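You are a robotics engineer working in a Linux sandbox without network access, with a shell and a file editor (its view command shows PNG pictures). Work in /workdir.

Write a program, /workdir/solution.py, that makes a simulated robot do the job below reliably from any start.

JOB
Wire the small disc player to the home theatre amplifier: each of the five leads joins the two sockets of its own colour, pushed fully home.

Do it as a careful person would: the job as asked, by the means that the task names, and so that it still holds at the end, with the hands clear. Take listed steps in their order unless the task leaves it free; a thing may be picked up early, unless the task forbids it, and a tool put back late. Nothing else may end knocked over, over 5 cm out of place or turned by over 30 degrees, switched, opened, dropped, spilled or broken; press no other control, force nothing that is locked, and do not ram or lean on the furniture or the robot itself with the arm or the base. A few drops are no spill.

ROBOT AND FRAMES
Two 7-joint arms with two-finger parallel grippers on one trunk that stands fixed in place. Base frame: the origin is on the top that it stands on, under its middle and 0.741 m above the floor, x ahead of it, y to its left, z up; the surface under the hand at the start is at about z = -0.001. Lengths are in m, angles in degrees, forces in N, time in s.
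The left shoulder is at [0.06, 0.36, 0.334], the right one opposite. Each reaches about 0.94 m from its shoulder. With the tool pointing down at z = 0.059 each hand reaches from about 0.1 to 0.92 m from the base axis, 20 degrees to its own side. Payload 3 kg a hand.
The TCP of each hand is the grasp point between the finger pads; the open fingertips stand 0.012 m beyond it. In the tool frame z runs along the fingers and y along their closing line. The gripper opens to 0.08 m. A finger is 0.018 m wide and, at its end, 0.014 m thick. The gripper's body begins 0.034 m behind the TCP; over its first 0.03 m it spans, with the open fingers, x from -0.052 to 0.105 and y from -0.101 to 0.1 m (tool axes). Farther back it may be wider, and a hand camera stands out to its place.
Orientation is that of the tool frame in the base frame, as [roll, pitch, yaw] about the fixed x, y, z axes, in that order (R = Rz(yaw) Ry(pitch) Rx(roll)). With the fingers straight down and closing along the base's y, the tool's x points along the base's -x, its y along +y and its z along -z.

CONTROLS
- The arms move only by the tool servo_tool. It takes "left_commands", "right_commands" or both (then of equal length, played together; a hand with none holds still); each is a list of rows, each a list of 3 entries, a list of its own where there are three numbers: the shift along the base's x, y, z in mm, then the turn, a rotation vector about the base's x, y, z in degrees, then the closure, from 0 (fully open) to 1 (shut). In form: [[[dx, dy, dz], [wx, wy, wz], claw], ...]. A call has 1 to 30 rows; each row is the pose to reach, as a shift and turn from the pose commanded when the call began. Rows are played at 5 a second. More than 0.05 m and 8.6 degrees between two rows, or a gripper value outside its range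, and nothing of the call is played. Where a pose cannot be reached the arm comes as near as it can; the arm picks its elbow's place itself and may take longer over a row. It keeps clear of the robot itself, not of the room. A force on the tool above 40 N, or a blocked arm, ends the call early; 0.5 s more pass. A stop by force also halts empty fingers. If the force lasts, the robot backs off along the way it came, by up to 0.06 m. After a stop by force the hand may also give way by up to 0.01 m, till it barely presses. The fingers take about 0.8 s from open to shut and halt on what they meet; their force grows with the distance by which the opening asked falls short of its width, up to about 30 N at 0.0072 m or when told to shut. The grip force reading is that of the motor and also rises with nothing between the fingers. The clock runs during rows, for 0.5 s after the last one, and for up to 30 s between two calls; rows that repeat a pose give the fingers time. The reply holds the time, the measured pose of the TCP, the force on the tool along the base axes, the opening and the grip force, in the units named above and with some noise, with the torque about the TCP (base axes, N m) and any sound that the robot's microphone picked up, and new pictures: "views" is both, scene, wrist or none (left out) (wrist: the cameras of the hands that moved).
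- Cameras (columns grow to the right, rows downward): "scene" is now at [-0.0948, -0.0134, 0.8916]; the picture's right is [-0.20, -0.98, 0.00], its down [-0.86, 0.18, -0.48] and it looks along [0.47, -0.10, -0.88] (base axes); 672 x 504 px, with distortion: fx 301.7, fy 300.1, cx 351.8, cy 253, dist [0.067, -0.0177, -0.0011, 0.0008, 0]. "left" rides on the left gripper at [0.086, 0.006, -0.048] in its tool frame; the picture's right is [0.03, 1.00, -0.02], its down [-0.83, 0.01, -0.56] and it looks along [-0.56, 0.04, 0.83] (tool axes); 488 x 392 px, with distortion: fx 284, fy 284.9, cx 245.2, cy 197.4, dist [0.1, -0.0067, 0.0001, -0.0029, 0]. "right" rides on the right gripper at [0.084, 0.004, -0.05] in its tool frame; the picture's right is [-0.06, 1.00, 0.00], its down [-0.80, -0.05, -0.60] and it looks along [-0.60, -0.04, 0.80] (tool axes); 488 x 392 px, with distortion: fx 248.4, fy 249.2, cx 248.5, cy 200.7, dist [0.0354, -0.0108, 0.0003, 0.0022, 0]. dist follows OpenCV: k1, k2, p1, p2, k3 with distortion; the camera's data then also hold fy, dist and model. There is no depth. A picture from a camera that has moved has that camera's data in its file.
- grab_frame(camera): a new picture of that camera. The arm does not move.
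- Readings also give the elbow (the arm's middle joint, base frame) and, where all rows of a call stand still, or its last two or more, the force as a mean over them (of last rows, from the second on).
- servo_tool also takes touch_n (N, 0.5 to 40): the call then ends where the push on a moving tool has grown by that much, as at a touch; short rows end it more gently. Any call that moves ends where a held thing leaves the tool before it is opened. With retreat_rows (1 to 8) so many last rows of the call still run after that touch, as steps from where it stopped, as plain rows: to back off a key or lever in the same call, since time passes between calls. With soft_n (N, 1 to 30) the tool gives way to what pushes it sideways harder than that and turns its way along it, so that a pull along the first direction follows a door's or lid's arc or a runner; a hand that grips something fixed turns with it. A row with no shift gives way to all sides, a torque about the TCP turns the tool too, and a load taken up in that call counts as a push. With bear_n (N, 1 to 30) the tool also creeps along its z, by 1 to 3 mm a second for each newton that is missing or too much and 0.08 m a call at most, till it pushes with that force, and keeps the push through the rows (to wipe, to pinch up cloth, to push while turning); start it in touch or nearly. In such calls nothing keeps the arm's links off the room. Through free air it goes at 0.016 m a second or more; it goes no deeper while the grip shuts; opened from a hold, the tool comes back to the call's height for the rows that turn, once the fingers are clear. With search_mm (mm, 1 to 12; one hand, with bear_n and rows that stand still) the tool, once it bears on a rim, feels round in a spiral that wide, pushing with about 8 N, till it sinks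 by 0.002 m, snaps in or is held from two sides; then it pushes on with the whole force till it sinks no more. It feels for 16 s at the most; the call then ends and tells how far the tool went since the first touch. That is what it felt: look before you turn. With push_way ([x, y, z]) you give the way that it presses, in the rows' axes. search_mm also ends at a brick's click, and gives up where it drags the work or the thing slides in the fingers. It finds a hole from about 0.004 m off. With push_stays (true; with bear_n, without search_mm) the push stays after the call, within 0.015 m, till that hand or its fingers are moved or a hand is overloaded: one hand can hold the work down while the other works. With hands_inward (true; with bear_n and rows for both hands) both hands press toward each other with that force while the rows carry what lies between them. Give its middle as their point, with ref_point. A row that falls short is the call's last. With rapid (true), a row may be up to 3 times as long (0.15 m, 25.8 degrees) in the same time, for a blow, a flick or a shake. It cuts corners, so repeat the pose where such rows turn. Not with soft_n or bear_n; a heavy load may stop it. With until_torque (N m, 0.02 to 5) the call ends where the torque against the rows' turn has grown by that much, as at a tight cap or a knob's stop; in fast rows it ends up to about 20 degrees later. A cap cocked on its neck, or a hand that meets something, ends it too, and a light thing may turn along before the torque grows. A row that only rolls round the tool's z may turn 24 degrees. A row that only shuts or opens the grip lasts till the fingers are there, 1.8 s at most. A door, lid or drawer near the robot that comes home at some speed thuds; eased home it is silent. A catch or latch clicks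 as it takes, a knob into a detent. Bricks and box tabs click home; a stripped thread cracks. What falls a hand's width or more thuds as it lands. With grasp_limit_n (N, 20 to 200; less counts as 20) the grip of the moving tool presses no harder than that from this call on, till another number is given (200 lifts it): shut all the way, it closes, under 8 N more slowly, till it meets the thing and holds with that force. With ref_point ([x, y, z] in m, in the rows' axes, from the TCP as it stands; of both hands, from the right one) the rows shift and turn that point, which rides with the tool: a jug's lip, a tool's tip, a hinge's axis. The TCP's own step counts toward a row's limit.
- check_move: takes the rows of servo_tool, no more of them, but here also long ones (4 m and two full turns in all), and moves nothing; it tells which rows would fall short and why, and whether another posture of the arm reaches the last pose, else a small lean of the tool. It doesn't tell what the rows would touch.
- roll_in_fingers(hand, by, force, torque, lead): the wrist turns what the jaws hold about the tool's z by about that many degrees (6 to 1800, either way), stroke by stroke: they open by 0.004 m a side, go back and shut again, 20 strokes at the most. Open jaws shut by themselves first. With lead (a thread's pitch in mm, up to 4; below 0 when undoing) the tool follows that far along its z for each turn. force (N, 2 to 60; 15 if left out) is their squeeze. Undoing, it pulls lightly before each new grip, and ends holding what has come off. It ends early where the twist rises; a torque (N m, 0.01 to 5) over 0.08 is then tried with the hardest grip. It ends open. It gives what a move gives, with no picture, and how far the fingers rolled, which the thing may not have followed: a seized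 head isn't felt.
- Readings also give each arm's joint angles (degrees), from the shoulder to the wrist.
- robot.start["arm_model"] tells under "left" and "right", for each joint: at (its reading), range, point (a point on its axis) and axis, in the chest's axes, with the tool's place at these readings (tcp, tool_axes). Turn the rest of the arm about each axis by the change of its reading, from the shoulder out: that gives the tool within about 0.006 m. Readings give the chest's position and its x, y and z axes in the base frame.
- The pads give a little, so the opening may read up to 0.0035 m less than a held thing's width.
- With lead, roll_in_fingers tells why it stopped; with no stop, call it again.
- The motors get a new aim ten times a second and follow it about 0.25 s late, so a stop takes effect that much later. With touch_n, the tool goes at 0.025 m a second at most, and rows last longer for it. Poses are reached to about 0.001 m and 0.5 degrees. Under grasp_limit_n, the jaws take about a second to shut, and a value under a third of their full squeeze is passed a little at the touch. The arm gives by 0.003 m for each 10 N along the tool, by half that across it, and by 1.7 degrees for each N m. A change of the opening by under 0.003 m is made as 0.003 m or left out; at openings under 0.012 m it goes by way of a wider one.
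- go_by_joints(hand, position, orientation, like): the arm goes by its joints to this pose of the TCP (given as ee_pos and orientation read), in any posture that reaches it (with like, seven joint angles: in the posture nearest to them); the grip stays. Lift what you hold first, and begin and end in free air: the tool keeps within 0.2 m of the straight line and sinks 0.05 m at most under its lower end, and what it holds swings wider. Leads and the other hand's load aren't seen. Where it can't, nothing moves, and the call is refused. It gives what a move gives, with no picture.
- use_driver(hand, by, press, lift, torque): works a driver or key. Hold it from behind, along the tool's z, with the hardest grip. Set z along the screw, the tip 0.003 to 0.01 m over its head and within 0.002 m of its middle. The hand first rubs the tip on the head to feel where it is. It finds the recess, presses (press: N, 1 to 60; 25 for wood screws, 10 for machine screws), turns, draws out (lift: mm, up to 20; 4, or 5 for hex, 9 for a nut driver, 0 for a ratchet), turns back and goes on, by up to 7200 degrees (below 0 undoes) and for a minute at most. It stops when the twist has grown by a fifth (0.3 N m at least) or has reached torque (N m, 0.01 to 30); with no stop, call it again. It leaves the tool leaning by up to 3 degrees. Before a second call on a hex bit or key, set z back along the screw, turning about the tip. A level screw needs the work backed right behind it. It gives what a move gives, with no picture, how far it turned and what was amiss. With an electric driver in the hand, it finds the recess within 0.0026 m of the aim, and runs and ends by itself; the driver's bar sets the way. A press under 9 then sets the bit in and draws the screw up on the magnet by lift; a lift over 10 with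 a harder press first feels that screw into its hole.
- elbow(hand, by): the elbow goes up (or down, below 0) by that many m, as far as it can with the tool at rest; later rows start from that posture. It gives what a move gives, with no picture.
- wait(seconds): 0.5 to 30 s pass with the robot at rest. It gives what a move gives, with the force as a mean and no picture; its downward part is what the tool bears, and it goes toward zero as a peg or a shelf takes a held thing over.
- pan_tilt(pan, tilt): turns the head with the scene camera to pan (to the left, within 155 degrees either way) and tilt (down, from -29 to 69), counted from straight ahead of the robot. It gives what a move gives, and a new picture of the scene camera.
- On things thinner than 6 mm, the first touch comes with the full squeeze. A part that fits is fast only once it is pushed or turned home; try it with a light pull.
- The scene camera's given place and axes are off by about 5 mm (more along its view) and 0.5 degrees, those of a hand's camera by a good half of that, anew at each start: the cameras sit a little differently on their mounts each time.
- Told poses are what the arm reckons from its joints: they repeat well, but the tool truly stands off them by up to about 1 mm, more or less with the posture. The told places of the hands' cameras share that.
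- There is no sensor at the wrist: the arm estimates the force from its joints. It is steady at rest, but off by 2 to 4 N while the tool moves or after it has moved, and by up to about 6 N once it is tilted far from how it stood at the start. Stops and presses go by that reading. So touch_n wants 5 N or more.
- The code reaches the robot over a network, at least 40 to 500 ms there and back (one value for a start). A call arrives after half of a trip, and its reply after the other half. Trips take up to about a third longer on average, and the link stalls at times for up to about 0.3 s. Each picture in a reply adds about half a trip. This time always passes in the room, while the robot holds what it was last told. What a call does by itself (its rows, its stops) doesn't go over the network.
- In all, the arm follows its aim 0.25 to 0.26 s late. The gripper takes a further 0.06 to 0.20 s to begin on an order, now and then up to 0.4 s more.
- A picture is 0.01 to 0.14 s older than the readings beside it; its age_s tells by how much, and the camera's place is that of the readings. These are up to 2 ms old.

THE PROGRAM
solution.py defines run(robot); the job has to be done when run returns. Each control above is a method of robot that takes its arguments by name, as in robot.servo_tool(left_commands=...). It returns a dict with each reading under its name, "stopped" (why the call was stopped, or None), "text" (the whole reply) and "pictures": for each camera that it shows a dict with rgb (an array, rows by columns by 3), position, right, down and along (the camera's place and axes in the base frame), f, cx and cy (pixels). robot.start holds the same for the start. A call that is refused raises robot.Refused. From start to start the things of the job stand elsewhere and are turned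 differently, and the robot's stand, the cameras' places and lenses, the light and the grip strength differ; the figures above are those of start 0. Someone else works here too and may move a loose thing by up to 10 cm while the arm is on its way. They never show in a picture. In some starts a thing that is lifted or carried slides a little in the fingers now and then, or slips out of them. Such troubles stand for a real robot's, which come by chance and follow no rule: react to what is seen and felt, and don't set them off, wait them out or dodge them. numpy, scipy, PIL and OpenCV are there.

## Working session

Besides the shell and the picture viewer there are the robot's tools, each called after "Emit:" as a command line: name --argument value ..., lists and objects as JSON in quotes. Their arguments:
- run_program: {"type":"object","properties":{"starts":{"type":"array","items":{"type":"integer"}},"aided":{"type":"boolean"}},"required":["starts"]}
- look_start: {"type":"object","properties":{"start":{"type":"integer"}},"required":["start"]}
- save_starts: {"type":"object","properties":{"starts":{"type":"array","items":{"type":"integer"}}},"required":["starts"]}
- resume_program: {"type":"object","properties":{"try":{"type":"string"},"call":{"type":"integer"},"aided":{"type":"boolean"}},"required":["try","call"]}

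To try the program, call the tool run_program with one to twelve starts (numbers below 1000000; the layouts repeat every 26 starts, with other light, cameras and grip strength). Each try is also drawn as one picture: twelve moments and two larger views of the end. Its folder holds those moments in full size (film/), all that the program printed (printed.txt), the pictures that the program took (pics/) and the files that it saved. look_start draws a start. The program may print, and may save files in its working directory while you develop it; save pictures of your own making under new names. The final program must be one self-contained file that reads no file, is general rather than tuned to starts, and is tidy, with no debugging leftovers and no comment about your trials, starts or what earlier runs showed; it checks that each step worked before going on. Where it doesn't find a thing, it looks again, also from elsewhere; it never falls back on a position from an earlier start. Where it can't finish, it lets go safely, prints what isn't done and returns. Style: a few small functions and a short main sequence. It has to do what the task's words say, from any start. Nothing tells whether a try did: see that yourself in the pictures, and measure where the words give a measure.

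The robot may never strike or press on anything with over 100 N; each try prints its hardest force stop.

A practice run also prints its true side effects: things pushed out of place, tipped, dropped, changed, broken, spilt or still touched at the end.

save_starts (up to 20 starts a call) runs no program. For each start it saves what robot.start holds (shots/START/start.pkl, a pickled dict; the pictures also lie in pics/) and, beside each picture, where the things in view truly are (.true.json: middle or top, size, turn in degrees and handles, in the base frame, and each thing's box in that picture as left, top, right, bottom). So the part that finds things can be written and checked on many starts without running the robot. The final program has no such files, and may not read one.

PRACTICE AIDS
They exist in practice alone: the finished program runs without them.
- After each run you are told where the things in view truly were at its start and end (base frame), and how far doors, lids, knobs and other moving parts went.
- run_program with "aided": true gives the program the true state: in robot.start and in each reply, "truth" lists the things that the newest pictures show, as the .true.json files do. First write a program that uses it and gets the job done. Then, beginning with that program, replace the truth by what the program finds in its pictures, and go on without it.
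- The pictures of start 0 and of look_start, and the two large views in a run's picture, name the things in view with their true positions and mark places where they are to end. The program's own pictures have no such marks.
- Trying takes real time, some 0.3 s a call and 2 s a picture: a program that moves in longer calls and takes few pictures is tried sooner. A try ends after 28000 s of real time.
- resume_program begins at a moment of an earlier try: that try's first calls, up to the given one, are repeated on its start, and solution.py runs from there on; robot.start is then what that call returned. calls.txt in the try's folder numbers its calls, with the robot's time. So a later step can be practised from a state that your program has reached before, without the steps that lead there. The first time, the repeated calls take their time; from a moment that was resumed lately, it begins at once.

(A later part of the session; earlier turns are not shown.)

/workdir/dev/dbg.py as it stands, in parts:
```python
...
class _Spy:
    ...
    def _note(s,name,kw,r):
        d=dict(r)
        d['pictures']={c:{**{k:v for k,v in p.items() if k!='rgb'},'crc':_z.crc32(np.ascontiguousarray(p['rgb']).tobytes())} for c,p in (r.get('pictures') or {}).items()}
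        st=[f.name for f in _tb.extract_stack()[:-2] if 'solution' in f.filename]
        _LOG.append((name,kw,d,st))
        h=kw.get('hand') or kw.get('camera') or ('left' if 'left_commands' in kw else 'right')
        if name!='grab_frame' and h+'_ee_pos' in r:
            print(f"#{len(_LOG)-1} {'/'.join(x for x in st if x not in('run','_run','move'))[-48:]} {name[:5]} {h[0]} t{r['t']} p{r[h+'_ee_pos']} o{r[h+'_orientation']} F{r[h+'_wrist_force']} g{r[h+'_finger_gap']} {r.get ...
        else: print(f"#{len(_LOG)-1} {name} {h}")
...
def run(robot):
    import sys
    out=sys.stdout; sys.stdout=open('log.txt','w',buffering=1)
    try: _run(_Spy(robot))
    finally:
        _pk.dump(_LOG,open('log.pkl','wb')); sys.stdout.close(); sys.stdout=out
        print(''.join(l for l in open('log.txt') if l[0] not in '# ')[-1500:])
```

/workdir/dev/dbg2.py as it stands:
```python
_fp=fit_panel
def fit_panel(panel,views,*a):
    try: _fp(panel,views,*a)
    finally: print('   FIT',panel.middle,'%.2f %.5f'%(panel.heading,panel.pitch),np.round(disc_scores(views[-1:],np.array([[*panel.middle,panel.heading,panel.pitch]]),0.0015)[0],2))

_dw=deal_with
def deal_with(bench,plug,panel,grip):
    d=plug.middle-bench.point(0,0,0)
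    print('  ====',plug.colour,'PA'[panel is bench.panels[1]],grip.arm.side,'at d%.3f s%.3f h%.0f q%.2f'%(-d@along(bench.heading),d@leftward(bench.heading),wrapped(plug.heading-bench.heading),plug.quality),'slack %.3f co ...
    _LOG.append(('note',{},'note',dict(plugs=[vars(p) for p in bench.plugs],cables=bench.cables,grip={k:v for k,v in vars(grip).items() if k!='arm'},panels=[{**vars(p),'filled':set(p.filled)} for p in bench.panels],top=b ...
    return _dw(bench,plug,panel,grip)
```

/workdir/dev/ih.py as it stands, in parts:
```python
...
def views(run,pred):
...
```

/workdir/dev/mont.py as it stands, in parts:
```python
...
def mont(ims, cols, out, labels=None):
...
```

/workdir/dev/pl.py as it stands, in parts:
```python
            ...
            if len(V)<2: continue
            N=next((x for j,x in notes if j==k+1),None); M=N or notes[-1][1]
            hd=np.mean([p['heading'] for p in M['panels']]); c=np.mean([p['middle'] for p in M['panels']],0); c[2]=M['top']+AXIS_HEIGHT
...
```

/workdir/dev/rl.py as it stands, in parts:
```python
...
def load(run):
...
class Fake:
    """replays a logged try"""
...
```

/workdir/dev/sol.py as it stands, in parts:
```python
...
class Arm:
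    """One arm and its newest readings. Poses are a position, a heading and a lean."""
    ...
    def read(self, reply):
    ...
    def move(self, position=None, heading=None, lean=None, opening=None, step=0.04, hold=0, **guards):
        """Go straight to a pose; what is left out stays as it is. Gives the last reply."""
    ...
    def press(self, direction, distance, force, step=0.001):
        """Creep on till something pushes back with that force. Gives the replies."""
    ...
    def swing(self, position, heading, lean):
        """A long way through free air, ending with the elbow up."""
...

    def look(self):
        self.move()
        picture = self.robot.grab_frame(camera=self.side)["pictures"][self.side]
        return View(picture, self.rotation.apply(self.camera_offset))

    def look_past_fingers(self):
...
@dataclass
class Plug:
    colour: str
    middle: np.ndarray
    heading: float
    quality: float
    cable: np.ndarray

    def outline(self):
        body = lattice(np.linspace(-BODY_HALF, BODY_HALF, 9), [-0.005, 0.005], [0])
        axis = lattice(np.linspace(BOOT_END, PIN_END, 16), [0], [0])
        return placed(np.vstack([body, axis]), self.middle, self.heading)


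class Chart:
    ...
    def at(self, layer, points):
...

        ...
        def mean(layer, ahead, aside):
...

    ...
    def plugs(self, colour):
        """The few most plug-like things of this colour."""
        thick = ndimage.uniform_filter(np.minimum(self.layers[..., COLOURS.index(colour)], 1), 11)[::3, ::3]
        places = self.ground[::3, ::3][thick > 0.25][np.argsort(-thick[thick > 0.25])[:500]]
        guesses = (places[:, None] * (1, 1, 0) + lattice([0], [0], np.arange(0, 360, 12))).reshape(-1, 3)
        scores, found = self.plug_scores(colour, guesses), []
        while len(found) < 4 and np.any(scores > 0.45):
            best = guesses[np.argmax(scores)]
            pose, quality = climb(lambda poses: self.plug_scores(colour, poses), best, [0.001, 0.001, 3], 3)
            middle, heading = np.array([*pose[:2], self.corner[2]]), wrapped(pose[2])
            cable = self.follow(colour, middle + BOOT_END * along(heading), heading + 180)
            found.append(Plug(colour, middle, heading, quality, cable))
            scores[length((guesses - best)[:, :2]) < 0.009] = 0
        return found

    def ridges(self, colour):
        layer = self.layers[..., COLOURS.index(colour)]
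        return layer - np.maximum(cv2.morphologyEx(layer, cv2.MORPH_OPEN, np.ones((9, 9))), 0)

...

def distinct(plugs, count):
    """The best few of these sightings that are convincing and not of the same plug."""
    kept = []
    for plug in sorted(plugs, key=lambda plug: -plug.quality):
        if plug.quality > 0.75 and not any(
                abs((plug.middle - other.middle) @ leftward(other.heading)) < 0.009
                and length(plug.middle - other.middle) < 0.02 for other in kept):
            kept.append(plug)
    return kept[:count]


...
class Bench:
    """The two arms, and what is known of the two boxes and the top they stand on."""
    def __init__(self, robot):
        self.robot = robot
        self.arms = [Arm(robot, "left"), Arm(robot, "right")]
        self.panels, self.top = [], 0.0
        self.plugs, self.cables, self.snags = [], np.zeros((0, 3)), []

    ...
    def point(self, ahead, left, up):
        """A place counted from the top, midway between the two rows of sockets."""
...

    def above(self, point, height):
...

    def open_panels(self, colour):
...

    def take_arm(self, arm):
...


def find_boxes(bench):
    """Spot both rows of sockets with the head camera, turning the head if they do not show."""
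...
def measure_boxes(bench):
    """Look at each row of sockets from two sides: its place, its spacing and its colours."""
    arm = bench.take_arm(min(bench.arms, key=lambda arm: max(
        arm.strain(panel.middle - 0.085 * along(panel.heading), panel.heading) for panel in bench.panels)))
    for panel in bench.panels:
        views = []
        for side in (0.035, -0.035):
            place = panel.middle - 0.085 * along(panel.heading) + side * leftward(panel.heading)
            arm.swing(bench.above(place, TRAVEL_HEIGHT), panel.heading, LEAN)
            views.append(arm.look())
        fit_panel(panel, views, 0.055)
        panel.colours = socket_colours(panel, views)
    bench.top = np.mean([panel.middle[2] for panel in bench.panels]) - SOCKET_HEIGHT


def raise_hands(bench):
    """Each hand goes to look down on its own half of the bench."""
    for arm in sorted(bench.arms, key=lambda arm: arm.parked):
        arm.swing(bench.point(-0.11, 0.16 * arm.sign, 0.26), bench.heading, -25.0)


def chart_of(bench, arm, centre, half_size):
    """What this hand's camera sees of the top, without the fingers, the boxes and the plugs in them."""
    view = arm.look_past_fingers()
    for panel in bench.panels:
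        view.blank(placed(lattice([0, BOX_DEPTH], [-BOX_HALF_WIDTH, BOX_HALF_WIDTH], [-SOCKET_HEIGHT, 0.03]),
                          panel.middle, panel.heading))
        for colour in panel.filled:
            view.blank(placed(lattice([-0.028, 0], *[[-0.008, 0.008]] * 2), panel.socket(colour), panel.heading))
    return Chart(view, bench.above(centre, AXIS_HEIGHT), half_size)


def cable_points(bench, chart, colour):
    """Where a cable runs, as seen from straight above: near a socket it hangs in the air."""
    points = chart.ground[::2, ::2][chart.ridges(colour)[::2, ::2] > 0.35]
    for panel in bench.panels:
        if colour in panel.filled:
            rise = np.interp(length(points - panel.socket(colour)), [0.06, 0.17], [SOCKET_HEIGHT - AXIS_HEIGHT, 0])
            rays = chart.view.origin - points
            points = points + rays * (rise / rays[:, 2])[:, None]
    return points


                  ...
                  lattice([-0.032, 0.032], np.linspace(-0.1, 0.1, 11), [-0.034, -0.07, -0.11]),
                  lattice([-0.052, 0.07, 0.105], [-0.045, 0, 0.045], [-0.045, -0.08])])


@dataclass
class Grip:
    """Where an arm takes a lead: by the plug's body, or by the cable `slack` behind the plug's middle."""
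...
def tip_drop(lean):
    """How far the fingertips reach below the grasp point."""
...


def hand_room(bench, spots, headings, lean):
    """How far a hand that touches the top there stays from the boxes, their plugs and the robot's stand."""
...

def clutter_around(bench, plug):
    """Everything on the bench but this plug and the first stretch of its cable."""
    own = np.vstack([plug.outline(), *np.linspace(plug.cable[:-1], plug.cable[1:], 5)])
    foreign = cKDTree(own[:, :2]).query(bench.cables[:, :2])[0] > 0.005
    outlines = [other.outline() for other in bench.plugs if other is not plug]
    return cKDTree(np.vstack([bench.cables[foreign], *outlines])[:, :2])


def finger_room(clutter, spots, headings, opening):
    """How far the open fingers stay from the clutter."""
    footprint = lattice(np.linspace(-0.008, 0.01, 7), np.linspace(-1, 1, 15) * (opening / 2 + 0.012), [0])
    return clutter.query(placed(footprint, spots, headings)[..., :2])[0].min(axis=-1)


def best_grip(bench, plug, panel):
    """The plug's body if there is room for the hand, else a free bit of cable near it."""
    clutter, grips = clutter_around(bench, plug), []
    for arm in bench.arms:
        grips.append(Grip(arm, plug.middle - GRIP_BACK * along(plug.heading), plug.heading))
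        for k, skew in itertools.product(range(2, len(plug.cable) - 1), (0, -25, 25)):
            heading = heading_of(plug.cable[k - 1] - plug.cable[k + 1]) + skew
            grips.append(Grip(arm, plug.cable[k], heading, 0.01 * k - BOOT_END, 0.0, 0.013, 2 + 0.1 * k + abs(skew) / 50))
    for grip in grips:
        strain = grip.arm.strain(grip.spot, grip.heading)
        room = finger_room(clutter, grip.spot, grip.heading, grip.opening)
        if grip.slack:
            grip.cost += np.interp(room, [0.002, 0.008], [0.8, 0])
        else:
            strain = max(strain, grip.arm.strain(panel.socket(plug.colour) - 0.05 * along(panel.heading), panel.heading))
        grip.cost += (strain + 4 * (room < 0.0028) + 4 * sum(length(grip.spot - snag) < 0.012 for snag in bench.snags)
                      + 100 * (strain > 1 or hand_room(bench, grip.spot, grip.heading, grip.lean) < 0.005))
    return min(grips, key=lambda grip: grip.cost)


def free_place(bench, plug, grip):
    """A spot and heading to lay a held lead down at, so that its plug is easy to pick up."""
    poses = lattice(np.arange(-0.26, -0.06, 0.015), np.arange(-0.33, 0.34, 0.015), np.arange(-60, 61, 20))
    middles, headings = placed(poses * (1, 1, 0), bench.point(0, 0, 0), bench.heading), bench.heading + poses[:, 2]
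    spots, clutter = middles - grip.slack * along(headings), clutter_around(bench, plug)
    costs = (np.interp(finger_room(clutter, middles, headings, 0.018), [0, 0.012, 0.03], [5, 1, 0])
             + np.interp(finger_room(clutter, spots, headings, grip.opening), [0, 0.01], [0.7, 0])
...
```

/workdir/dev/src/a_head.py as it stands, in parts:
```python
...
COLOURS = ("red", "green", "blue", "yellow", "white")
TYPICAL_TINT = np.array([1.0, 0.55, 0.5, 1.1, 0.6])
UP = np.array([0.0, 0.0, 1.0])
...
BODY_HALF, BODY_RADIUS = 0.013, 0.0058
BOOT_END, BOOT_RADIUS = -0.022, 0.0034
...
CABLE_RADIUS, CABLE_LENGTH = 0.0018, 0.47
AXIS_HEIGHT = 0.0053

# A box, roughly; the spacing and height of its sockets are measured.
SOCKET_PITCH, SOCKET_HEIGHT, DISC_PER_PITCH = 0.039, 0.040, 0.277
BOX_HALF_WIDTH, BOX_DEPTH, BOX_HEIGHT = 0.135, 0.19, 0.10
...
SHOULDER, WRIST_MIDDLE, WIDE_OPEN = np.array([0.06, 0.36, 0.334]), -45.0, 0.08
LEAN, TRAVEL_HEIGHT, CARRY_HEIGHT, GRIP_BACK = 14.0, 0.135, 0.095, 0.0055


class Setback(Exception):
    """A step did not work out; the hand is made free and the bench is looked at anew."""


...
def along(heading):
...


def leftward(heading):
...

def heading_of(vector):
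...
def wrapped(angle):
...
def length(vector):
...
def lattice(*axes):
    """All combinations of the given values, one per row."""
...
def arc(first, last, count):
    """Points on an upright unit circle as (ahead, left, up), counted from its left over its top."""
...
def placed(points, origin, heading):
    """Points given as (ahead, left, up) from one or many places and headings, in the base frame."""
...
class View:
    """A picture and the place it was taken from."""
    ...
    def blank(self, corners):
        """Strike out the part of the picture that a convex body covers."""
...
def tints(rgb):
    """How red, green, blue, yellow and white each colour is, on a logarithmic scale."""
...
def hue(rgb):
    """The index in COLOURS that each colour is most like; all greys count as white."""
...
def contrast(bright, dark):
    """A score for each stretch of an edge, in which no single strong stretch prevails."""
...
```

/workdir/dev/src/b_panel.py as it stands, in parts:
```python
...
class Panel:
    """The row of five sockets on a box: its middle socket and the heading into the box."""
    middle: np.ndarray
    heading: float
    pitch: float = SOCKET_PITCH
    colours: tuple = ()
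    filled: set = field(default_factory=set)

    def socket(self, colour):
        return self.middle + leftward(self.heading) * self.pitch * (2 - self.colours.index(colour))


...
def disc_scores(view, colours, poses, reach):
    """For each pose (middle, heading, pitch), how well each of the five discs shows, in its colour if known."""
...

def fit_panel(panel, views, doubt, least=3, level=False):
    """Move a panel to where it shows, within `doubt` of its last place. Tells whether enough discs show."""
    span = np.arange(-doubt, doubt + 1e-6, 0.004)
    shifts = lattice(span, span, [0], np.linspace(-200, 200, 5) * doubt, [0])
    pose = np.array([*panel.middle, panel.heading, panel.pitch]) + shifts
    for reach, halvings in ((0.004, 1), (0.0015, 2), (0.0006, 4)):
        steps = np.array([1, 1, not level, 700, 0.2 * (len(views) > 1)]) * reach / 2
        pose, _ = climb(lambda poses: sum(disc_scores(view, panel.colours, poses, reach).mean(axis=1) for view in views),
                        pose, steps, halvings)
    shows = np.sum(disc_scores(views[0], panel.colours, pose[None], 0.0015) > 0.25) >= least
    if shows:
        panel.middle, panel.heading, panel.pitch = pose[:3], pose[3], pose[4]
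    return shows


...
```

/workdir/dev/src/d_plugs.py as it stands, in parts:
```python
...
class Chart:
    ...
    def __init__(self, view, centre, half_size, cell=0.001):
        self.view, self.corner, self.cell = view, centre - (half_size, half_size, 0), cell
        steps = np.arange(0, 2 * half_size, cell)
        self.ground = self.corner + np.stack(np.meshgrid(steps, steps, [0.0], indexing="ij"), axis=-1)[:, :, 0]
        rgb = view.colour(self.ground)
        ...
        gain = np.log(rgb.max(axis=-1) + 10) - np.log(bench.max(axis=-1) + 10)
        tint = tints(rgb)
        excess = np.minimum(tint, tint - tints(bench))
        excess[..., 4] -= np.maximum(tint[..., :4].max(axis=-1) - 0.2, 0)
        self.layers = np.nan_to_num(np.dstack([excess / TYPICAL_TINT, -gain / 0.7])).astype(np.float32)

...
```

```bash
cd /workdir/dev; python3 - <<'E'
def sub(p,*pairs):
    s=open(p).read()
    for a,b in pairs:
        assert a in s,(p,a); s=s.replace(a,b)
    open(p,'w').write(s)
sub('src/a_head.py',
 ("SOCKET_PITCH, SOCKET_HEIGHT, DISC_PER_PITCH = 0.039, 0.040, 0.277","SOCKET_PITCH, HEIGHT_PER_PITCH, DISC_PER_PITCH = 0.038, 1.052, 0.277\nSOCKET_HEIGHT = HEIGHT_PER_PITCH * SOCKET_PITCH"),
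 ("LEAN, TRAVEL_HEIGHT, CARRY_HEIGHT, GRIP_BACK = 14.0, 0.135, 0.095, 0.0055","LEAN, TRAVEL_HEIGHT, GRIP_BACK = 14.0, 0.125, 0.0055"))
sub('src/b_panel.py',
 ("def fit_panel(panel, views, doubt, least=3, level=False):","def fit_panel(panel, views, doubt, shift_only=False):"),
 ("steps = np.array([1, 1, not level, 700, 0.2 * (len(views) > 1)]) * reach / 2","steps = np.array([1, 1, 0, 0, 0] if shift_only else [1, 1, 1, 700, 0.2 * (len(views) > 1)]) * reach / 2"),
 (">= least",">= (2 if shift_only else 3)"),
 ("filled: set = field(default_factory=set)","filled: set = field(default_factory=set)\n    home: set = field(default_factory=set)"))
s=open('src/c_arm.py').read()
i=s.index('    def look(self)')
s=s[:i]+'''    def look(self, past_fingers=True):
        """A picture taken at rest; as a rule with the fingers struck out."""
        self.move()
        picture = self.robot.grab_frame(camera=self.side)["pictures"][self.side]
        view = View(picture, self.rotation.apply(self.camera_offset))
        finger = lattice([-0.012, 0.012], [self.gap / 2 - 0.002, self.gap / 2 + 0.017], [-0.034, 0.014])
        finger[2::4, 1] += 0.017
        for side in (-1, 1) * past_fingers:
            view.blank(self.position + self.rotation.apply(finger * (1, side, 1)))
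        return view


'''
open('src/c_arm.py','w').write(s)

s=open('src/d_plugs.py').read()
i=s.index('    def ridges('); j=s.index('def distinct')
s=s[:i]+'''    def cables(self):
        """For each colour, points on the thin lines of that colour."""
        layers = self.layers[..., :5]
        ridges = (layers - np.maximum(ndimage.grey_opening(layers, size=(9, 9, 1)), 0))[::2, ::2]
        ridges[..., 4] = np.minimum(ridges[..., 4], 0.36)
        found = ridges.max(axis=-1) > 0.35
        return {colour: self.ground[::2, ::2][found & (ridges.argmax(axis=-1) == k)] for k, colour in enumerate(COLOURS)}

    def remoteness(self, points):
        """How far each point lies from below the camera; very far where the camera does not see it."""
        return length((points - self.view.origin)[:, :2]) + (self.at(np.float32(self.seen), points) < 0.5)


def follow(points, start, heading, span):
    """A course in centimetre steps along the cable that leaves this place, as far as its points go."""
    tree, turns = cKDTree(points[:, :2]), np.arange(-48.0, 49.0, 6.0)

    def nearness(places):
        return np.exp(-(tree.query(places[..., :2], k=3)[0].mean(axis=-1) / 0.003) ** 2)

    paths, headings, scores = start[None, None], np.array([heading]), np.zeros(1)
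    for _ in range(round(span / 0.01)):
        headings, paths = (headings[:, None] + turns).ravel(), np.repeat(paths, len(turns), axis=0)
        stretch = placed(lattice([0.005, 0.01], [0], [0]), paths[:, -1], headings)
        fresh = length(paths - stretch[:, -1:]).min(axis=1) > 0.006
        scores = (scores[:, None] - (turns / 60) ** 2).ravel() + fresh * nearness(stretch).mean(axis=1)
        best = np.argsort(-scores)[:150]
        paths, headings, scores = np.hstack([paths, stretch[:, -1:]])[best], headings[best], scores[best]
    return paths[0, :max(np.argmax(np.cumsum(nearness(paths[0]) - 0.35)) + 1, 4)]


'''+s[j:]
s=s.replace('''            middle, heading = np.array([*pose[:2], self.corner[2]]), wrapped(pose[2])
            cable = self.follow(colour, middle + BOOT_END * along(heading), heading + 180)
            found.append(Plug(colour, middle, heading, quality, cable))
''','''            found.append(Plug(colour, np.array([*pose[:2], self.corner[2]]), wrapped(pose[2]), quality))
''').replace("    cable: np.ndarray\n","    cable: np.ndarray = None\n").replace("class Plug:\n",'class Plug:\n    """A loose plug, how clearly it was seen (0: only its cable was), and the course of its cable."""\n')
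open('src/d_plugs.py','w').write(s)

sub('src/e_bench.py',
 ("self.plugs, self.cables, self.snags = [], np.zeros((0, 3)), []","self.plugs, self.cables = [], {}\n        self.tried = {colour: [] for colour in COLOURS}"),
 ("        fit_panel(panel, views, 0.055)\n","        if not fit_panel(panel, views, 0.055):\n            raise Setback(\"a row of sockets does not show from near by\")\n"),
 ("np.mean([panel.middle[2] for panel in bench.panels]) - SOCKET_HEIGHT","np.mean([panel.middle[2] - HEIGHT_PER_PITCH * panel.pitch for panel in bench.panels])"),
 ("def raise_hands(bench):","def raise_hands(bench, ahead=-0.11, aside=0.16, lean=-25.0):"),
 ("bench.point(-0.11, 0.16 * arm.sign, 0.26), bench.heading, -25.0)","bench.point(ahead, aside * arm.sign, 0.26), bench.heading, lean)"),
 ("def chart_of(bench, arm, centre, half_size):","def chart_of(bench, view, centre, half_size):"),
 ("    view = arm.look_past_fingers()\n",""),
 ("What this hand's camera sees of the top, without the fingers, the boxes and the plugs in them.","What a view shows of the top, without the boxes and the plugs in them."))
s=open('src/e_bench.py').read()
s=s[:s.index('def cable_points')]+'''def cable_points(bench, charts):
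    """Where each cable runs, by the camera that is nearest; close to a socket it hangs in the air."""
    parts = {colour: [] for colour in COLOURS}
    for chart in charts:
        for colour, points in chart.cables().items():
            points = points[chart.remoteness(points) < np.min([c.remoteness(points) for c in charts], axis=0) + 0.02]
            for panel in bench.panels:
                if colour in panel.filled:
                    rise = np.interp(length(points - panel.socket(colour)), [0.06, 0.17], [SOCKET_HEIGHT - AXIS_HEIGHT, 0])
                    rays = chart.view.origin - points
                    points = points + rays * (rise / rays[:, 2])[:, None]
            parts[colour].append(points)
    return {colour: np.vstack(parts[colour]) for colour in COLOURS}


def hidden_plug(bench, panel, colour):
    """The far end of a lead that is plugged into this panel, found by following its cable."""
    boot = bench.above(panel.socket(colour) + (BOOT_END - BODY_HALF) * along(panel.heading), AXIS_HEIGHT)
    course = follow(bench.cables[colour], boot, panel.heading + 180, CABLE_LENGTH)[::-1]
    heading = heading_of(course[0] - course[2])
    return Plug(colour, course[0] - BOOT_END * along(heading), heading, 0.0, course[:max(len(course) - 20, 4)])


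def survey(bench):
    """Find the boxes, the cables and the loose plugs; from further places too if the next plug is missing."""
    charts = []
    for viewpoint in ((-0.11, 0.16, -25.0), (-0.16, 0.16, -42.0), (-0.08, 0.24, -20.0)):
        raise_hands(bench, *viewpoint)
        for arm, panel in zip(bench.arms, bench.panels):
            view = arm.look()
            if len(charts) < 2 and not fit_panel(panel, [view], 0.012):
                fit_panel(panel, [view], 0.11)
            charts.append(chart_of(bench, view, bench.point(-0.17, viewpoint[1] * arm.sign, 0), 0.3))
        bench.plugs = [plug for colour in COLOURS if bench.open_panels(colour) for plug in distinct(
            [plug for chart in charts for plug in chart.plugs(colour)], len(bench.open_panels(colour)))]
        missing = [(panel, colour) for panel in bench.panels for colour in sorted(panel.filled)
                   if bench.open_panels(colour) and all(plug.colour != colour for plug in bench.plugs)]
        if bench.plugs and not missing:
            break
    bench.cables = cable_points(bench, charts)
    for plug in bench.plugs:
        plug.cable = follow(bench.cables[plug.colour], plug.middle + BOOT_END * along(plug.heading), plug.heading + 180, 0.25)
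    bench.plugs += [hidden_plug(bench, panel, colour) for panel, colour in missing]


'''
open('src/e_bench.py','w').write(s)

s=open('src/f_plan.py').read()
s=s[:s.index('def clutter_around')]+'''def clutter_around(bench, plug):
    """Everything on the bench but this plug and the first stretch of its cable."""
    own = np.vstack([plug.outline(), *np.linspace(plug.cable[:-1], plug.cable[1:], 5)])
    cables = np.vstack(list(bench.cables.values()))
    foreign = cables[cKDTree(own[:, :2]).query(cables[:, :2])[0] > 0.0045]
    return cKDTree(np.vstack([foreign, *(other.outline() for other in bench.plugs if other is not plug)])[:, :2])


def finger_room(clutter, spots, headings, opening):
    """How far the open fingers stay from the clutter."""
    footprint = lattice(np.linspace(-0.008, 0.009, 7), np.linspace(-1, 1, 15) * (opening / 2 + 0.012), [0])
    return clutter.query(placed(footprint, spots, headings)[..., :2], distance_upper_bound=0.04)[0].min(axis=-1)


def carrying_strain(arm, spots, headings, panel, colour):
    at_socket = arm.strain(panel.socket(colour) - 0.05 * along(panel.heading), panel.heading)
    return np.maximum(arm.strain(spots, headings), at_socket)


def best_grip(bench, plug, panel):
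    """The plug's body if there is room for the hand, else a free bit of cable near it; nothing tried before."""
    clutter, tried, grips = clutter_around(bench, plug), bench.tried[plug.colour], []
    for arm in bench.arms:
        if plug.quality:
            grips.append(Grip(arm, plug.middle - GRIP_BACK * along(plug.heading), plug.heading))
        for k, skew in itertools.product(range(2, len(plug.cable) - 1), (0, -25, 25)):
            heading = heading_of(plug.cable[k - 1] - plug.cable[k + 1]) + skew
            grips.append(Grip(arm, plug.cable[k], heading, 0.01 * k - BOOT_END, 0.0, 0.012, 2 + 0.08 * k + abs(skew) / 50))
    for grip in grips:
        room = finger_room(clutter, grip.spot, grip.heading, grip.opening)
        if grip.slack:
            strain = grip.arm.strain(grip.spot, grip.heading)
            grip.cost += np.interp(room, [0.002, 0.008], [0.8, 0]) + 0.5 * len(tried)
        else:
            strain = carrying_strain(grip.arm, grip.spot, grip.heading, panel, plug.colour)
        grip.cost += (strain + 5 * (room < 0.0028) + 5 * sum(length(grip.spot - spot) < 0.015 for spot in tried)
                      + FORBIDDEN * (strain > 1 or hand_room(bench, grip.spot, grip.heading, grip.lean) < 0.005))
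    return min(grips, key=lambda grip: grip.cost)


def next_step(bench):
    """The plug to deal with next, its box and its grip: lead by lead, from the middle of the bench outward."""
    def cost(step):
        plug, _, grip = step
        outward = abs((plug.middle - bench.point(0, 0, 0)) @ leftward(bench.heading))
        return grip.cost + 15 * outward + 10 * len(bench.open_panels(plug.colour))

    steps = []
    for plug in bench.plugs:
        panel = min(bench.open_panels(plug.colour), key=lambda panel: length(panel.socket(plug.colour) - plug.middle))
        steps.append((plug, panel, best_grip(bench, plug, panel)))
    steps = [step for step in steps if step[2].cost < FORBIDDEN]
    if not steps:
        raise Setback("no loose plug can be seen or reached")
    return min(steps, key=cost)


def lift_allowed(bench, plug, grip, spots):
    """How high a held lead can go above these spots without pulling on its plugged end; 0 if too far off."""
    heights = np.full(spots.shape[:-1], np.clip(0.09 + 0.8 * grip.slack, TRAVEL_HEIGHT, 0.2))
    for panel in bench.panels:
        if plug.colour in panel.filled:
            away = length((spots - panel.socket(plug.colour) + 0.035 * along(panel.heading))[..., :2])
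            spare = (0.78 * (CABLE_LENGTH - grip.slack)) ** 2 - away ** 2
            heights = np.minimum(heights, (spare > 0) * (SOCKET_HEIGHT + np.sqrt(np.abs(spare))))
    return heights


def free_place(bench, plug, panel, grip):
    """A spot and heading to lay a held lead down at, so that its plug is easy to pick up."""
    poses = lattice(np.arange(-0.32, -0.08, 0.015), np.arange(-0.33, 0.34, 0.015), np.arange(-80, 81, 20))
    spots, headings = placed(poses * (1, 1, 0), bench.point(0, 0, 0), bench.heading), bench.heading + poses[:, 2]
    middles, clutter = spots + min(grip.slack, 0.13) * along(headings), clutter_around(bench, plug)
    next_strain = np.min([carrying_strain(arm, middles, headings, panel, plug.colour) for arm in bench.arms], axis=0)
    costs = (np.interp(finger_room(clutter, middles, headings, 0.018), [0, 0.012, 0.04], [5, 1.5, 0])
             + np.interp(finger_room(clutter, spots, headings, grip.opening), [0, 0.01], [0.7, 0])
             + np.interp(hand_room(bench, middles, headings, LEAN), [0.01, 0.02, 0.05], [6, 1, 0])
             + np.interp(next_strain, [0.7, 1], [0, 3]) + 3 * (np.abs((middles - bench.point(0, 0, 0)) @ leftward(bench.heading)) > 0.33)
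             + np.interp(lift_allowed(bench, plug, grip, spots), [0.06, TRAVEL_HEIGHT], [FORBIDDEN, 0])
             + FORBIDDEN * ((hand_room(bench, spots, headings, grip.lean) < 0.02) | (grip.arm.strain(spots, headings) > 0.95))
             + 5 * length(spots - grip.spot) + np.abs(wrapped(headings - heading_of(middles - plug.cable[:17][-1]))) / 60
             + sum(length(spots - spot) < 0.03 for spot in bench.tried[plug.colour]))
    return spots[np.argmin(costs)], headings[np.argmin(costs)]


'''
s=s.replace("[-0.045, -0.08])])\n","[-0.045, -0.08])])\nFORBIDDEN = 100.0\n")
open('src/f_plan.py','w').write(s)
E
cat > src/g_handle.py <<'E'
# ---------------------------------------------------------------- handling a lead

def find_boot(view, middle, heading, shifts):
    """By which of the shifts (ahead, left, up) a plug seen from behind lies off a place; None if it does not show."""
    middles, reach = placed(shifts, middle, heading), 0.005 * length(middle - view.origin)

    def fall(ahead, radius):
        rings = (placed((radius + side * reach) * arc(15, 165, 9) + (ahead, 0, 0), middles, heading) for side in (-1, 1))
        return contrast(*map(view.brightness, rings)).mean(axis=1)

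    scores = (fall(BOOT_END, CABLE_RADIUS) - fall(-BODY_HALF, BOOT_RADIUS)) / 2
    return shifts[np.argmax(scores)] if scores.max() > 0.42 else None


def pick_up(bench, plug, grip):
    """Feel for the top on both sides of the plug or its cable, close the fingers and lift."""
    arm, spot, heading = bench.take_arm(grip.arm), grip.spot, grip.heading
    arm.move(opening=grip.opening)
    arm.swing(bench.above(spot, TRAVEL_HEIGHT), heading, grip.lean)
    if not grip.slack:
        sightings = chart_of(bench, arm.look(), plug.middle, 0.06).plugs(plug.colour)
        seen = distinct([near for near in sightings if length(near.middle - plug.middle) < 0.008], 1)
        if not seen:
            raise Setback(f"the {plug.colour} plug is not where it was seen")
        spot, heading = seen[0].middle - GRIP_BACK * along(seen[0].heading), seen[0].heading
    arm.reach(bench.above(spot, 0.09), heading, grip.lean, step=0.02)
    arm.reach(bench.above(spot, tip_drop(grip.lean) + 0.015), heading, grip.lean, touch_n=10)
    arm.press(-UP, 0.022, 6.0)
    felt = arm.position[2] - tip_drop(grip.lean)
    print('   TOUCH', (felt - bench.top) * 1000)
    if felt > bench.top + (0.0065 if grip.slack else 0.0028):
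        raise Setback(f"something lies beside the {plug.colour} lead")
    arm.move(opening=0.0)
    print('   GAP', arm.gap * 1000)
    if not arm.holding or not (arm.gap < 0.0045 if grip.slack else 0.0085 < arm.gap < 0.0115):
        arm.move(opening=grip.opening)
        raise Setback(f"the {plug.colour} lead is not alone in the fingers")
    arm.reach(bench.above(spot, 0.04), heading, grip.lean, step=0.008)
    if grip.slack:
        held = arm.position + arm.rotation.apply(lattice([0.012, 0.013, 0.014], [-0.0007, 0, 0.0007], [0.01]))
        if COLOURS[hue(np.median(arm.look(past_fingers=False).colour(held), axis=0))] != plug.colour:
            arm.move(opening=grip.opening)
            raise Setback(f"the fingers took another cable than the {plug.colour} one")
    else:
        bench.top = felt
    arm.reach(bench.above(spot, TRAVEL_HEIGHT - 0.01), heading, grip.lean, step=0.012)


def lay_down(bench, plug, panel, grip):
    """Lower what is held while drawing back, so that a dangling plug comes to lie ahead of the fingers."""
    spot, heading = free_place(bench, plug, panel, grip)
    print('   LAY', spot, heading)
    crest = spot + 0.6 * min(grip.slack, 0.13) * along(heading)
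    height = max(lift_allowed(bench, plug, grip, crest), TRAVEL_HEIGHT - 0.01)
    grip.arm.move(bench.above(grip.arm.position, TRAVEL_HEIGHT - 0.01), step=0.012)
    grip.arm.move(bench.above(crest, height), heading, grip.lean, step=0.015)
    grip.arm.move(bench.above(spot, tip_drop(grip.lean) + 0.004), heading, grip.lean, touch_n=8)


def let_go(bench, arm):
    """Open the fingers a little, rise clear of the cables, then open them wide."""
    if arm.opening == 0:
        arm.move(opening=max(arm.gap + 0.008, 0.013))
    if arm.opening < WIDE_OPEN:
        arm.move(bench.above(arm.position - 0.012 * along(arm.heading), TRAVEL_HEIGHT), step=0.02)
        arm.move(opening=WIDE_OPEN)


def refind_panel(panel, view):
    """Follow a box that has shifted. Tells whether it is still about where it was."""
    before = panel.middle
    if not (fit_panel(panel, [view], 0.024) or fit_panel(panel, [view], 0.11)):
        raise Setback("a row of sockets does not show where it should")
    return length(panel.middle - before) < 0.012


def push(arm, panel, distance, force):
    """Push toward the box. Tells whether the plug was heard to snap in, and whether the force was reached."""
    replies = arm.press(along(panel.heading), distance, force)
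    return any("snap" in (reply.get("heard") or "") for reply in replies), bool(replies[-1]["stopped"])


def insert(bench, arm, panel, colour):
    """Guide the held plug's pin into its socket, probing around it if need be. Tells whether it snapped in."""
    hold = np.array([GRIP_BACK, 0, AXIS_HEIGHT - tip_drop(LEAN)])

    def place(short, left=0.0, up=0.0):
        socket = bench.above(panel.socket(colour), HEIGHT_PER_PITCH * panel.pitch)
        return placed((-BODY_HALF - short, left, up) - hold[None], socket, panel.heading)[0]

    for left, up in 0.0017 * np.array([(0, 0), (0, 1), (0, -1), (1, 0), (-1, 0), (0, 2)]):
        for _ in range(2):
            arm.reach(place(0.065, up=0.062), panel.heading, LEAN, step=0.02)
            if refind_panel(panel, arm.look()):
                break
        slip = find_boot(arm.look(past_fingers=False), placed(hold[None], arm.position, arm.heading)[0], arm.heading,
                         lattice([0], np.linspace(-0.0015, 0.0015, 11), np.linspace(-0.006, 0.006, 61)))
        if slip is None or abs(slip[2]) > 0.0018:
            raise Setback(f"the {colour} plug has slid in the fingers")
        for short in (0.03, 0.025, 0.021, 0.017):
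            arm.reach(place(short, left, up), panel.heading, LEAN, step=0.02)
        snapped, _ = push(arm, panel, 0.03, 9.0)
        fit_panel(panel, [arm.look()], 0.016, shift_only=True)
        print('   SHORT', (place(0) - arm.position) @ along(panel.heading) * 1000, snapped)
        if snapped or (place(0) - arm.position) @ along(panel.heading) < 0.0075:
            return snapped or push(arm, panel, 0.014, 22.0)[0]
        arm.reach(place(0.03, left, up), panel.heading, LEAN, step=0.005)
    raise Setback(f"the {colour} plug does not find its socket")


def protrusion(view, panel, colour):
    """How far the plug in a socket stands out from home; None if there is no plug."""
    shift = find_boot(view, panel.socket(colour) - BODY_HALF * along(panel.heading), panel.heading,
                      lattice(np.linspace(-0.012, 0.003, 61), np.linspace(-0.004, 0.004, 17), [0]))
    return None if shift is None else -shift[0]


def face_panel(bench, arm, panel, place):
    arm.reach(bench.above(place - 0.06 * along(panel.heading), TRAVEL_HEIGHT), panel.heading, 0.0)
    view = arm.look()
    refind_panel(panel, view)
    return view


def push_from_behind(bench, arm, panel, colour, out):
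    """Take a plug by its boot, so that the fingers bear on its body, and push. Tells whether it got the full push."""
    behind = panel.socket(colour) - (np.clip(out, 0, 0.005) + 0.0405) * along(panel.heading)
    arm.reach(bench.above(behind, 0.08), panel.heading, LEAN + 2, opening=0.018, hold=2)
    arm.reach(bench.above(behind, HEIGHT_PER_PITCH * panel.pitch + 0.003), panel.heading, LEAN + 2, touch_n=10)
    arm.move(opening=0.0)
    for force in (22.0, 29.0, 35.0):
        snapped, stopped = push(arm, panel, 0.022, force)
        if snapped or not (stopped and arm.holding):
            break
    print('   BOOT', force, snapped, stopped, arm.gap * 1000)
    firm = snapped or (stopped and arm.holding)
    let_go(bench, arm)
    return firm


def push_home(bench, arm, panel, colour, firm):
    """Push a plug till it has had a firm push and is seen to sit flush, following the box if that gives way."""
    for _ in range(8):
        out = protrusion(face_panel(bench, arm, panel, (panel.middle + panel.socket(colour)) / 2), panel, colour)
        if out is None:
            panel.filled.discard(colour)
            raise Setback(f"the {colour} plug is not in its socket")
        panel.filled.add(colour)
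        if firm and out < FLUSH:
            return panel.home.add(colour)
        firm = push_from_behind(bench, arm, panel, colour, out)
    raise Setback(f"the {colour} plug does not go home")


def deal_with(bench, plug, panel, grip):
    """Plug one end in or, where it cannot be taken well enough for that, lay it somewhere better."""
    bench.tried[plug.colour].append(grip.spot)
    try:
        pick_up(bench, plug, grip)
        if not grip.slack:
            snapped = insert(bench, grip.arm, panel, plug.colour)
            let_go(bench, grip.arm)
            push_home(bench, grip.arm, panel, plug.colour, snapped)
            bench.tried[plug.colour].clear()
    finally:
        if grip.arm.holding:
            lay_down(bench, plug, panel, grip)
        let_go(bench, grip.arm)


E
cat > src/h_main.py <<'E'
def inspect(bench):
    """Look at all plugs once more, and push those that stand out."""
    for panel in bench.panels:
        before = bench.above(panel.middle - 0.06 * along(panel.heading), TRAVEL_HEIGHT)
        raise_hands(bench)
        arm = bench.take_arm(min(bench.arms, key=lambda arm: arm.strain(before, panel.heading)))
        arm.swing(before, panel.heading, 0.0)
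        view = face_panel(bench, arm, panel, panel.middle)
        for colour, out in [(colour, protrusion(view, panel, colour)) for colour in sorted(panel.filled)]:
            if out is None or out > FLUSH or colour not in panel.home:
                panel.home.discard(colour)
                push_home(bench, arm, panel, colour, False)


# ---------------------------------------------------------------- the job

def wire(bench):
    """Take one step after another, each after a fresh look, till all plugs are seen to be home."""
    for _ in range(MOST_STEPS):
        try:
            if all(len(panel.filled) == len(COLOURS) for panel in bench.panels):
                return inspect(bench)
            survey(bench)
            deal_with(bench, *next_step(bench))
        except Setback as setback:
            print(f"Looking again: {setback}.")


def run(robot):
    bench = Bench(robot)
    find_boxes(bench)
    raise_hands(bench)
    measure_boxes(bench)
    wire(bench)
    raise_hands(bench)
    undone = [colour for colour in COLOURS if any(colour not in panel.home for panel in bench.panels)]
    print(f"Not done: the {', '.join(undone)} lead." if undone else "All ten plugs are home.")
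E
python3 - <<'E'
p='/workdir/dev/src/a_head.py'; s=open(p).read()
s=s.replace("AXIS_HEIGHT = 0.0053\n","AXIS_HEIGHT, FLUSH = 0.0053, 0.0025\n").replace("\n\nclass Setback","MOST_STEPS = 28\n\n\nclass Setback"); open(p,'w').write(s)
p='/workdir/dev/dbg2.py'; s=open(p).read()
s='''
_fp=fit_panel
def fit_panel(panel,views,doubt,**k):
    ok=_fp(panel,views,doubt,**k)
    print('   FIT',panel.middle,'%.2f %.5f'%(panel.heading,panel.pitch),np.round(disc_scores(views[-1],panel.colours,np.array([[*panel.middle,panel.heading,panel.pitch]]),0.0015)[0],2),doubt,ok)
    return ok
_fb=find_boot
def find_boot(view,middle,heading,shifts):
    r=_fb(view,middle,heading,shifts); inhand=not shifts[:,0].any()
    print('   SLIP' if inhand else '   OUT',None if r is None else r[1:]*1000 if inhand else -r[0]*1000); return r
_in=inspect
def inspect(bench):
    print('  ==== inspect'); _in(bench)
_run0=run
def run(robot):
    global _B
    _i=Bench.__init__
    def init(s,r):
        global _B
        _B=s; _i(s,r)
    Bench.__init__=init
    _run0(robot)
    def survey():
        for a in _B.arms: a.look()
    survey()
'''+s[s.index('_dw=deal_with'):]
open(p,'w').write(s)
p='/workdir/dev/dbg.py'; s=open(p).read()
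s=s.replace("if l[0] not in '# ')[-1500:])","if l[0] not in '# LR')[-600:])").replace("if x not in('run','_run','move')","if x not in('run','_run','move','wire','deal_with')"); open(p,'w').write(s)
E
./build.sh dbg2.py dbg.py
cat > t10.py <<'E'
# t10.py run k,k,..: redo the survey+plan offline for logged surveys, drawing cable points
import sys,rl,cv2,numpy as np,time
import sol; from sol import *
from mont import mont
sol.raise_hands=lambda b,*a:None
ims=[];lab=[]
for arg in sys.argv[1:]:
  run,ks=arg.split(':'); L=rl.load(run); rob=rl.Fake(L); b=Bench(rob)
  notes=[(k,x[3]) for k,x in enumerate(L) if x[0]=='note']
  for k in map(int,ks.split(',')):
    N=next((x for j,x in notes if j>k),notes[-1][1]); b.panels=[Panel(**p) for p in N['panels']]; b.top=N['top']
    for a,kk in zip(b.arms,(k-2,k)):
        def look(a=a,kk=kk): rob.k=kk-2; return Arm.look(a)
        a.look=look
    V=[a.look() for a in b.arms]; m0=[p.middle for p in b.panels]
    if run=='017_start1' and k>800: b.panels[0].filled.add('green'); b.panels[1].filled.add('yellow')
    t=time.time(); survey(b); t1=time.time(); st=next_step(b); t2=time.time()
    cell=0.0014; c=b.point(0,0,AXIS_HEIGHT); A=np.arange(0.02,-0.34,-cell); B=np.arange(0.37,-0.37,-cell)
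    g=placed(lattice(A,B,[0]),c,b.heading).reshape(len(A),len(B),3)
    i=[np.nan_to_num(v.colour(g)) for v in V]; i[0][:,len(B)//2:]=i[1][:,len(B)//2:]; im=np.ascontiguousarray((i[0]*0.7).astype(np.uint8)[:,:,::-1])
    px=lambda P:np.round(np.stack([(0.37-(P-c)@leftward(b.heading))/cell,(0.02-(P-c)@along(b.heading))/cell],-1)).astype(np.int32)
    for col,bgr in zip(COLOURS,((0,0,255),(0,255,0),(255,120,0),(0,255,255),(255,255,255))):
      for x,y in px(b.cables[col]):
        if 0<=y<im.shape[0] and 0<=x<im.shape[1]: im[y:y+2,x:x+2]=bgr
    for p in b.plugs:
        cv2.polylines(im,[px(p.cable)],False,(0,0,0),1)
        gr=best_grip(b,p,b.open_panels(p.colour)[0]); w=gr.opening/2+0.012
        cv2.polylines(im,[px(placed(np.array([[-.008,-w,0],[.01,-w,0],[.01,w,0],[-.008,w,0]]),gr.spot,gr.heading))],True,(255,255,0) if gr.cost<5.5 else (255,0,255),1+(p is st[0]))
        if gr.slack and p is st[0]:
            s,h=free_place(b,p,st[1],gr); cv2.arrowedLine(im,tuple(map(int,px(s))),tuple(map(int,px(s+min(gr.slack,.13)*along(h)))),(0,128,255),2)
    ims.append(im); lab.append(f'{run[9:]}:{k}'); print(k,round(t1-t,2),round(t2-t1,2),st[0].colour,round(st[2].cost,1),[np.round((p.middle-m)*1000,1) for p,m in zip(b.panels,m0)])
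mont(ims,3,'m.png',lab)
E
python3 t10.py 017_start1:21,850,883 017_start9:229,945,1034 017_start16:314,528,789
```

```text
21 1.28 0.25 yellow 0.5 [array([-0.8, -0.4,  0.9]), array([0.4, 0.6, 0.2])]
850 0.47 0.01 green 9.0 [array([-0.8, -0. ,  4.1]), array([-0.3,  0.7,  2.8])]
883 1.43 0.05 green 3.9 [array([-0.5,  0.1,  3.6]), array([-0.4,  0.8,  3.1])]
229 1.2 0.26 red 3.9 [array([ 0.1, -1.1,  0.3]), array([-1.1, -0.3, -2. ])]
945 0.81 0.17 blue 0.6 [array([-0.3, -0.9,  2.2]), array([-1.8,  0.2,  3.8])]
1034 0.75 0.17 blue 0.6 [array([ 0.2, -0.8,  1.4]), array([-1.6,  1.1,  4.8])]
314 1.05 0.22 white 4.3 [array([ 0.1, -1.1, -0.2]), array([-1.1, -0.6,  4.7])]
528 0.81 0.16 white 3.9 [array([-0.3,  0.5, -0.3]), array([ 0.8, -1. ,  2.5])]
789 1.02 0.1 blue 3.0 [array([-12.7, -29.5,   0.1]), array([-0.7,  0.1,  2.7])]
```

View /workdir/dev/m.png

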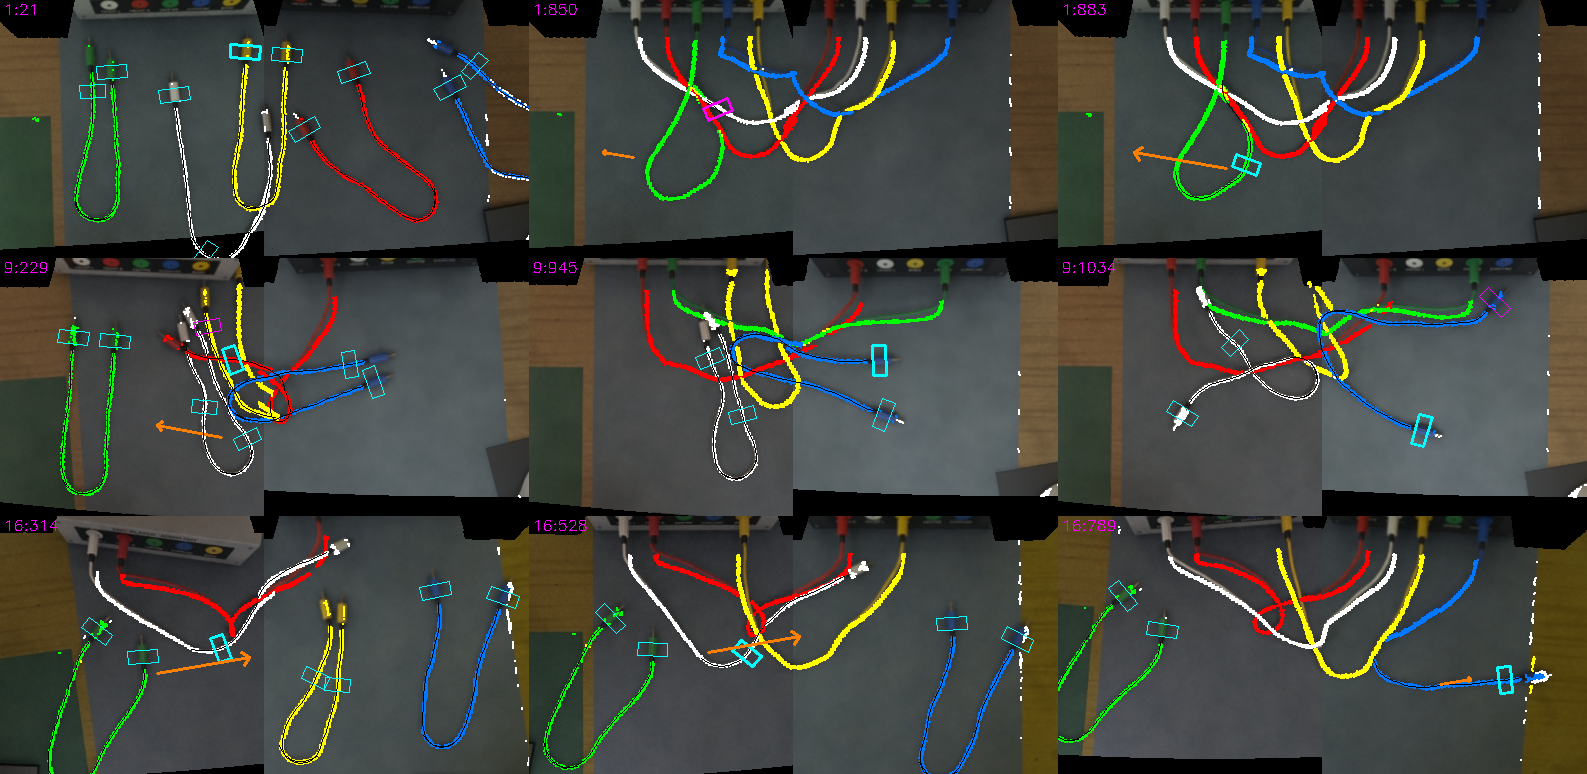

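```bash
cd /workdir/dev; cat > ed.py <<'E'
def sub(p,*pairs):
    p='/workdir/dev/'+p; s=open(p).read()
    for a,b in pairs:
        assert a in s,(p,a); s=s.replace(a,b)
    open(p,'w').write(s)
def between(p,a,b,new):
    p='/workdir/dev/'+p; s=open(p).read(); i=s.index(a); j=s.index(b,i) if b else len(s); open(p,'w').write(s[:i]+new+s[j:])
E
python3 - <<'E'
from ed import *
between('src/d_plugs.py','        layers = self.layers[..., :5]','        found = ridges.max','''        tint, disc = self.tint / TYPICAL_TINT, cv2.getStructuringElement(cv2.MORPH_ELLIPSE, (9, 9))
        ridges = np.dstack([cv2.morphologyEx(tint[..., k], cv2.MORPH_TOPHAT, disc) for k in range(5)])
        ridges = np.minimum(ridges, self.layers[..., :5] + (0.2, 0.2, 0.3, 0.1, 0))[::2, ::2]
        ridges[..., 4] = np.minimum(ridges[..., 4], 0.36)
''')
sub('src/d_plugs.py',("        tint = tints(rgb)\n        excess = np.minimum(tint, tint - tints(bench))\n","        tint = tints(rgb)\n        self.tint, excess = np.nan_to_num(tint), np.minimum(tint, tint - tints(bench))\n"),
 ('''    """A loose plug, how clearly it was seen (0: only its cable was), and the course of its cable."""''','''    """A loose plug, how clearly it shows (0: not at all), and its cable's course from `hidden` behind its boot."""'''),
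 ("    cable: np.ndarray = None\n","    cable: np.ndarray = None\n    hidden: float = 0.0\n"))
between('src/e_bench.py','def hidden_plug',None,'''def far_end(bench, panel, colour):
    """The loose end of a lead that is plugged into this panel, as found by following its cable."""
    boot = bench.above(panel.socket(colour) + (BOOT_END - BODY_HALF) * along(panel.heading), AXIS_HEIGHT)
    course = follow(bench.cables[colour], boot, panel.heading + 180, CABLE_LENGTH - 0.03)[::-1]
    heading, hidden = heading_of(course[0] - course[2]), CABLE_LENGTH - 0.01 * len(course)
    return Plug(colour, course[0] - BOOT_END * along(heading), heading, 0.0, course[:max(len(course) - 20, 2)], hidden)


def survey(bench):
    """Find the boxes, the cables and the loose plugs; from further places too if the next plug is missing."""
    begun = [(panel, colour) for panel in bench.panels for colour in sorted(panel.filled) if bench.open_panels(colour)]
    charts = []
    for ahead, aside, lean in ((-0.11, 0.16, -25.0), (-0.16, 0.16, -42.0), (-0.08, 0.24, -20.0)):
        raise_hands(bench, ahead, aside, lean)
        for arm, panel in zip(bench.arms, bench.panels):
            view = arm.look()
            if len(charts) < 2 and not fit_panel(panel, [view], 0.012):
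                fit_panel(panel, [view], 0.11)
            charts.append(chart_of(bench, view, bench.point(-0.17, aside * arm.sign, 0), 0.3))
        bench.plugs = [plug for colour in COLOURS if bench.open_panels(colour) for plug in distinct(
            [plug for chart in charts for plug in chart.plugs(colour)], len(bench.open_panels(colour)))]
        if bench.plugs and {colour for _, colour in begun} <= {plug.colour for plug in bench.plugs}:
            break
    bench.cables = cable_points(bench, charts)
    for plug in bench.plugs:
        boot = plug.middle + BOOT_END * along(plug.heading)
        plug.cable = follow(bench.cables[plug.colour], boot, plug.heading + 180, 0.25)
    bench.plugs += [far_end(bench, panel, colour) for panel, colour in begun]


''')
sub('src/f_plan.py',("""            grips.append(Grip(arm, plug.cable[k], heading, 0.01 * k - BOOT_END, 0.0, 0.012, 2 + 0.08 * k + abs(skew) / 50))""","""            slack = plug.hidden + 0.01 * k - BOOT_END
            grips.append(Grip(arm, plug.cable[k], heading, slack, 0.0, 0.012, 1.8 + 8 * slack + abs(skew) / 50))"""),
("""    return cKDTree(np.vstack([foreign, *(other.outline() for other in bench.plugs if other is not plug)])[:, :2])""","""    others = [other.outline() for other in bench.plugs if other.quality and other is not plug]
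    return cKDTree(np.vstack([foreign, *others])[:, :2])"""))
sub('pl.py',("            N=next((x for j,x in notes if j==k+1),None)","            if I and k-kprev<8: kprev=k; V=[]; continue\n            kprev=k; N=next((x for j,x in notes if k<j<k+15),None)"))
E
./build.sh dbg2.py dbg.py; python3 t10.py 017_start1:21,850 017_start16:789
```

```text
21 1.52 0.26 yellow 0.5 [array([-0.8, -0.4,  0.9]), array([0.4, 0.6, 0.2])]
850 0.7 0.04 green 3.9 [array([-0.8, -0. ,  4.1]), array([-0.3,  0.7,  2.8])]Traceback (most recent call last):
  File "/workdir/dev/t10.py", line 17, in <module>
    t=time.time(); survey(b); t1=time.time(); st=next_step(b); t2=time.time()
                                                 ~~~~~~~~~^^^
  File "/workdir/dev/sol.py", line 696, in next_step
    steps.append((plug, panel, best_grip(bench, plug, panel)))
                               ~~~~~~~~~^^^^^^^^^^^^^^^^^^^^
  File "/workdir/dev/sol.py", line 683, in best_grip
    return min(grips, key=lambda grip: grip.cost)
ValueError: min() iterable argument is empty
```

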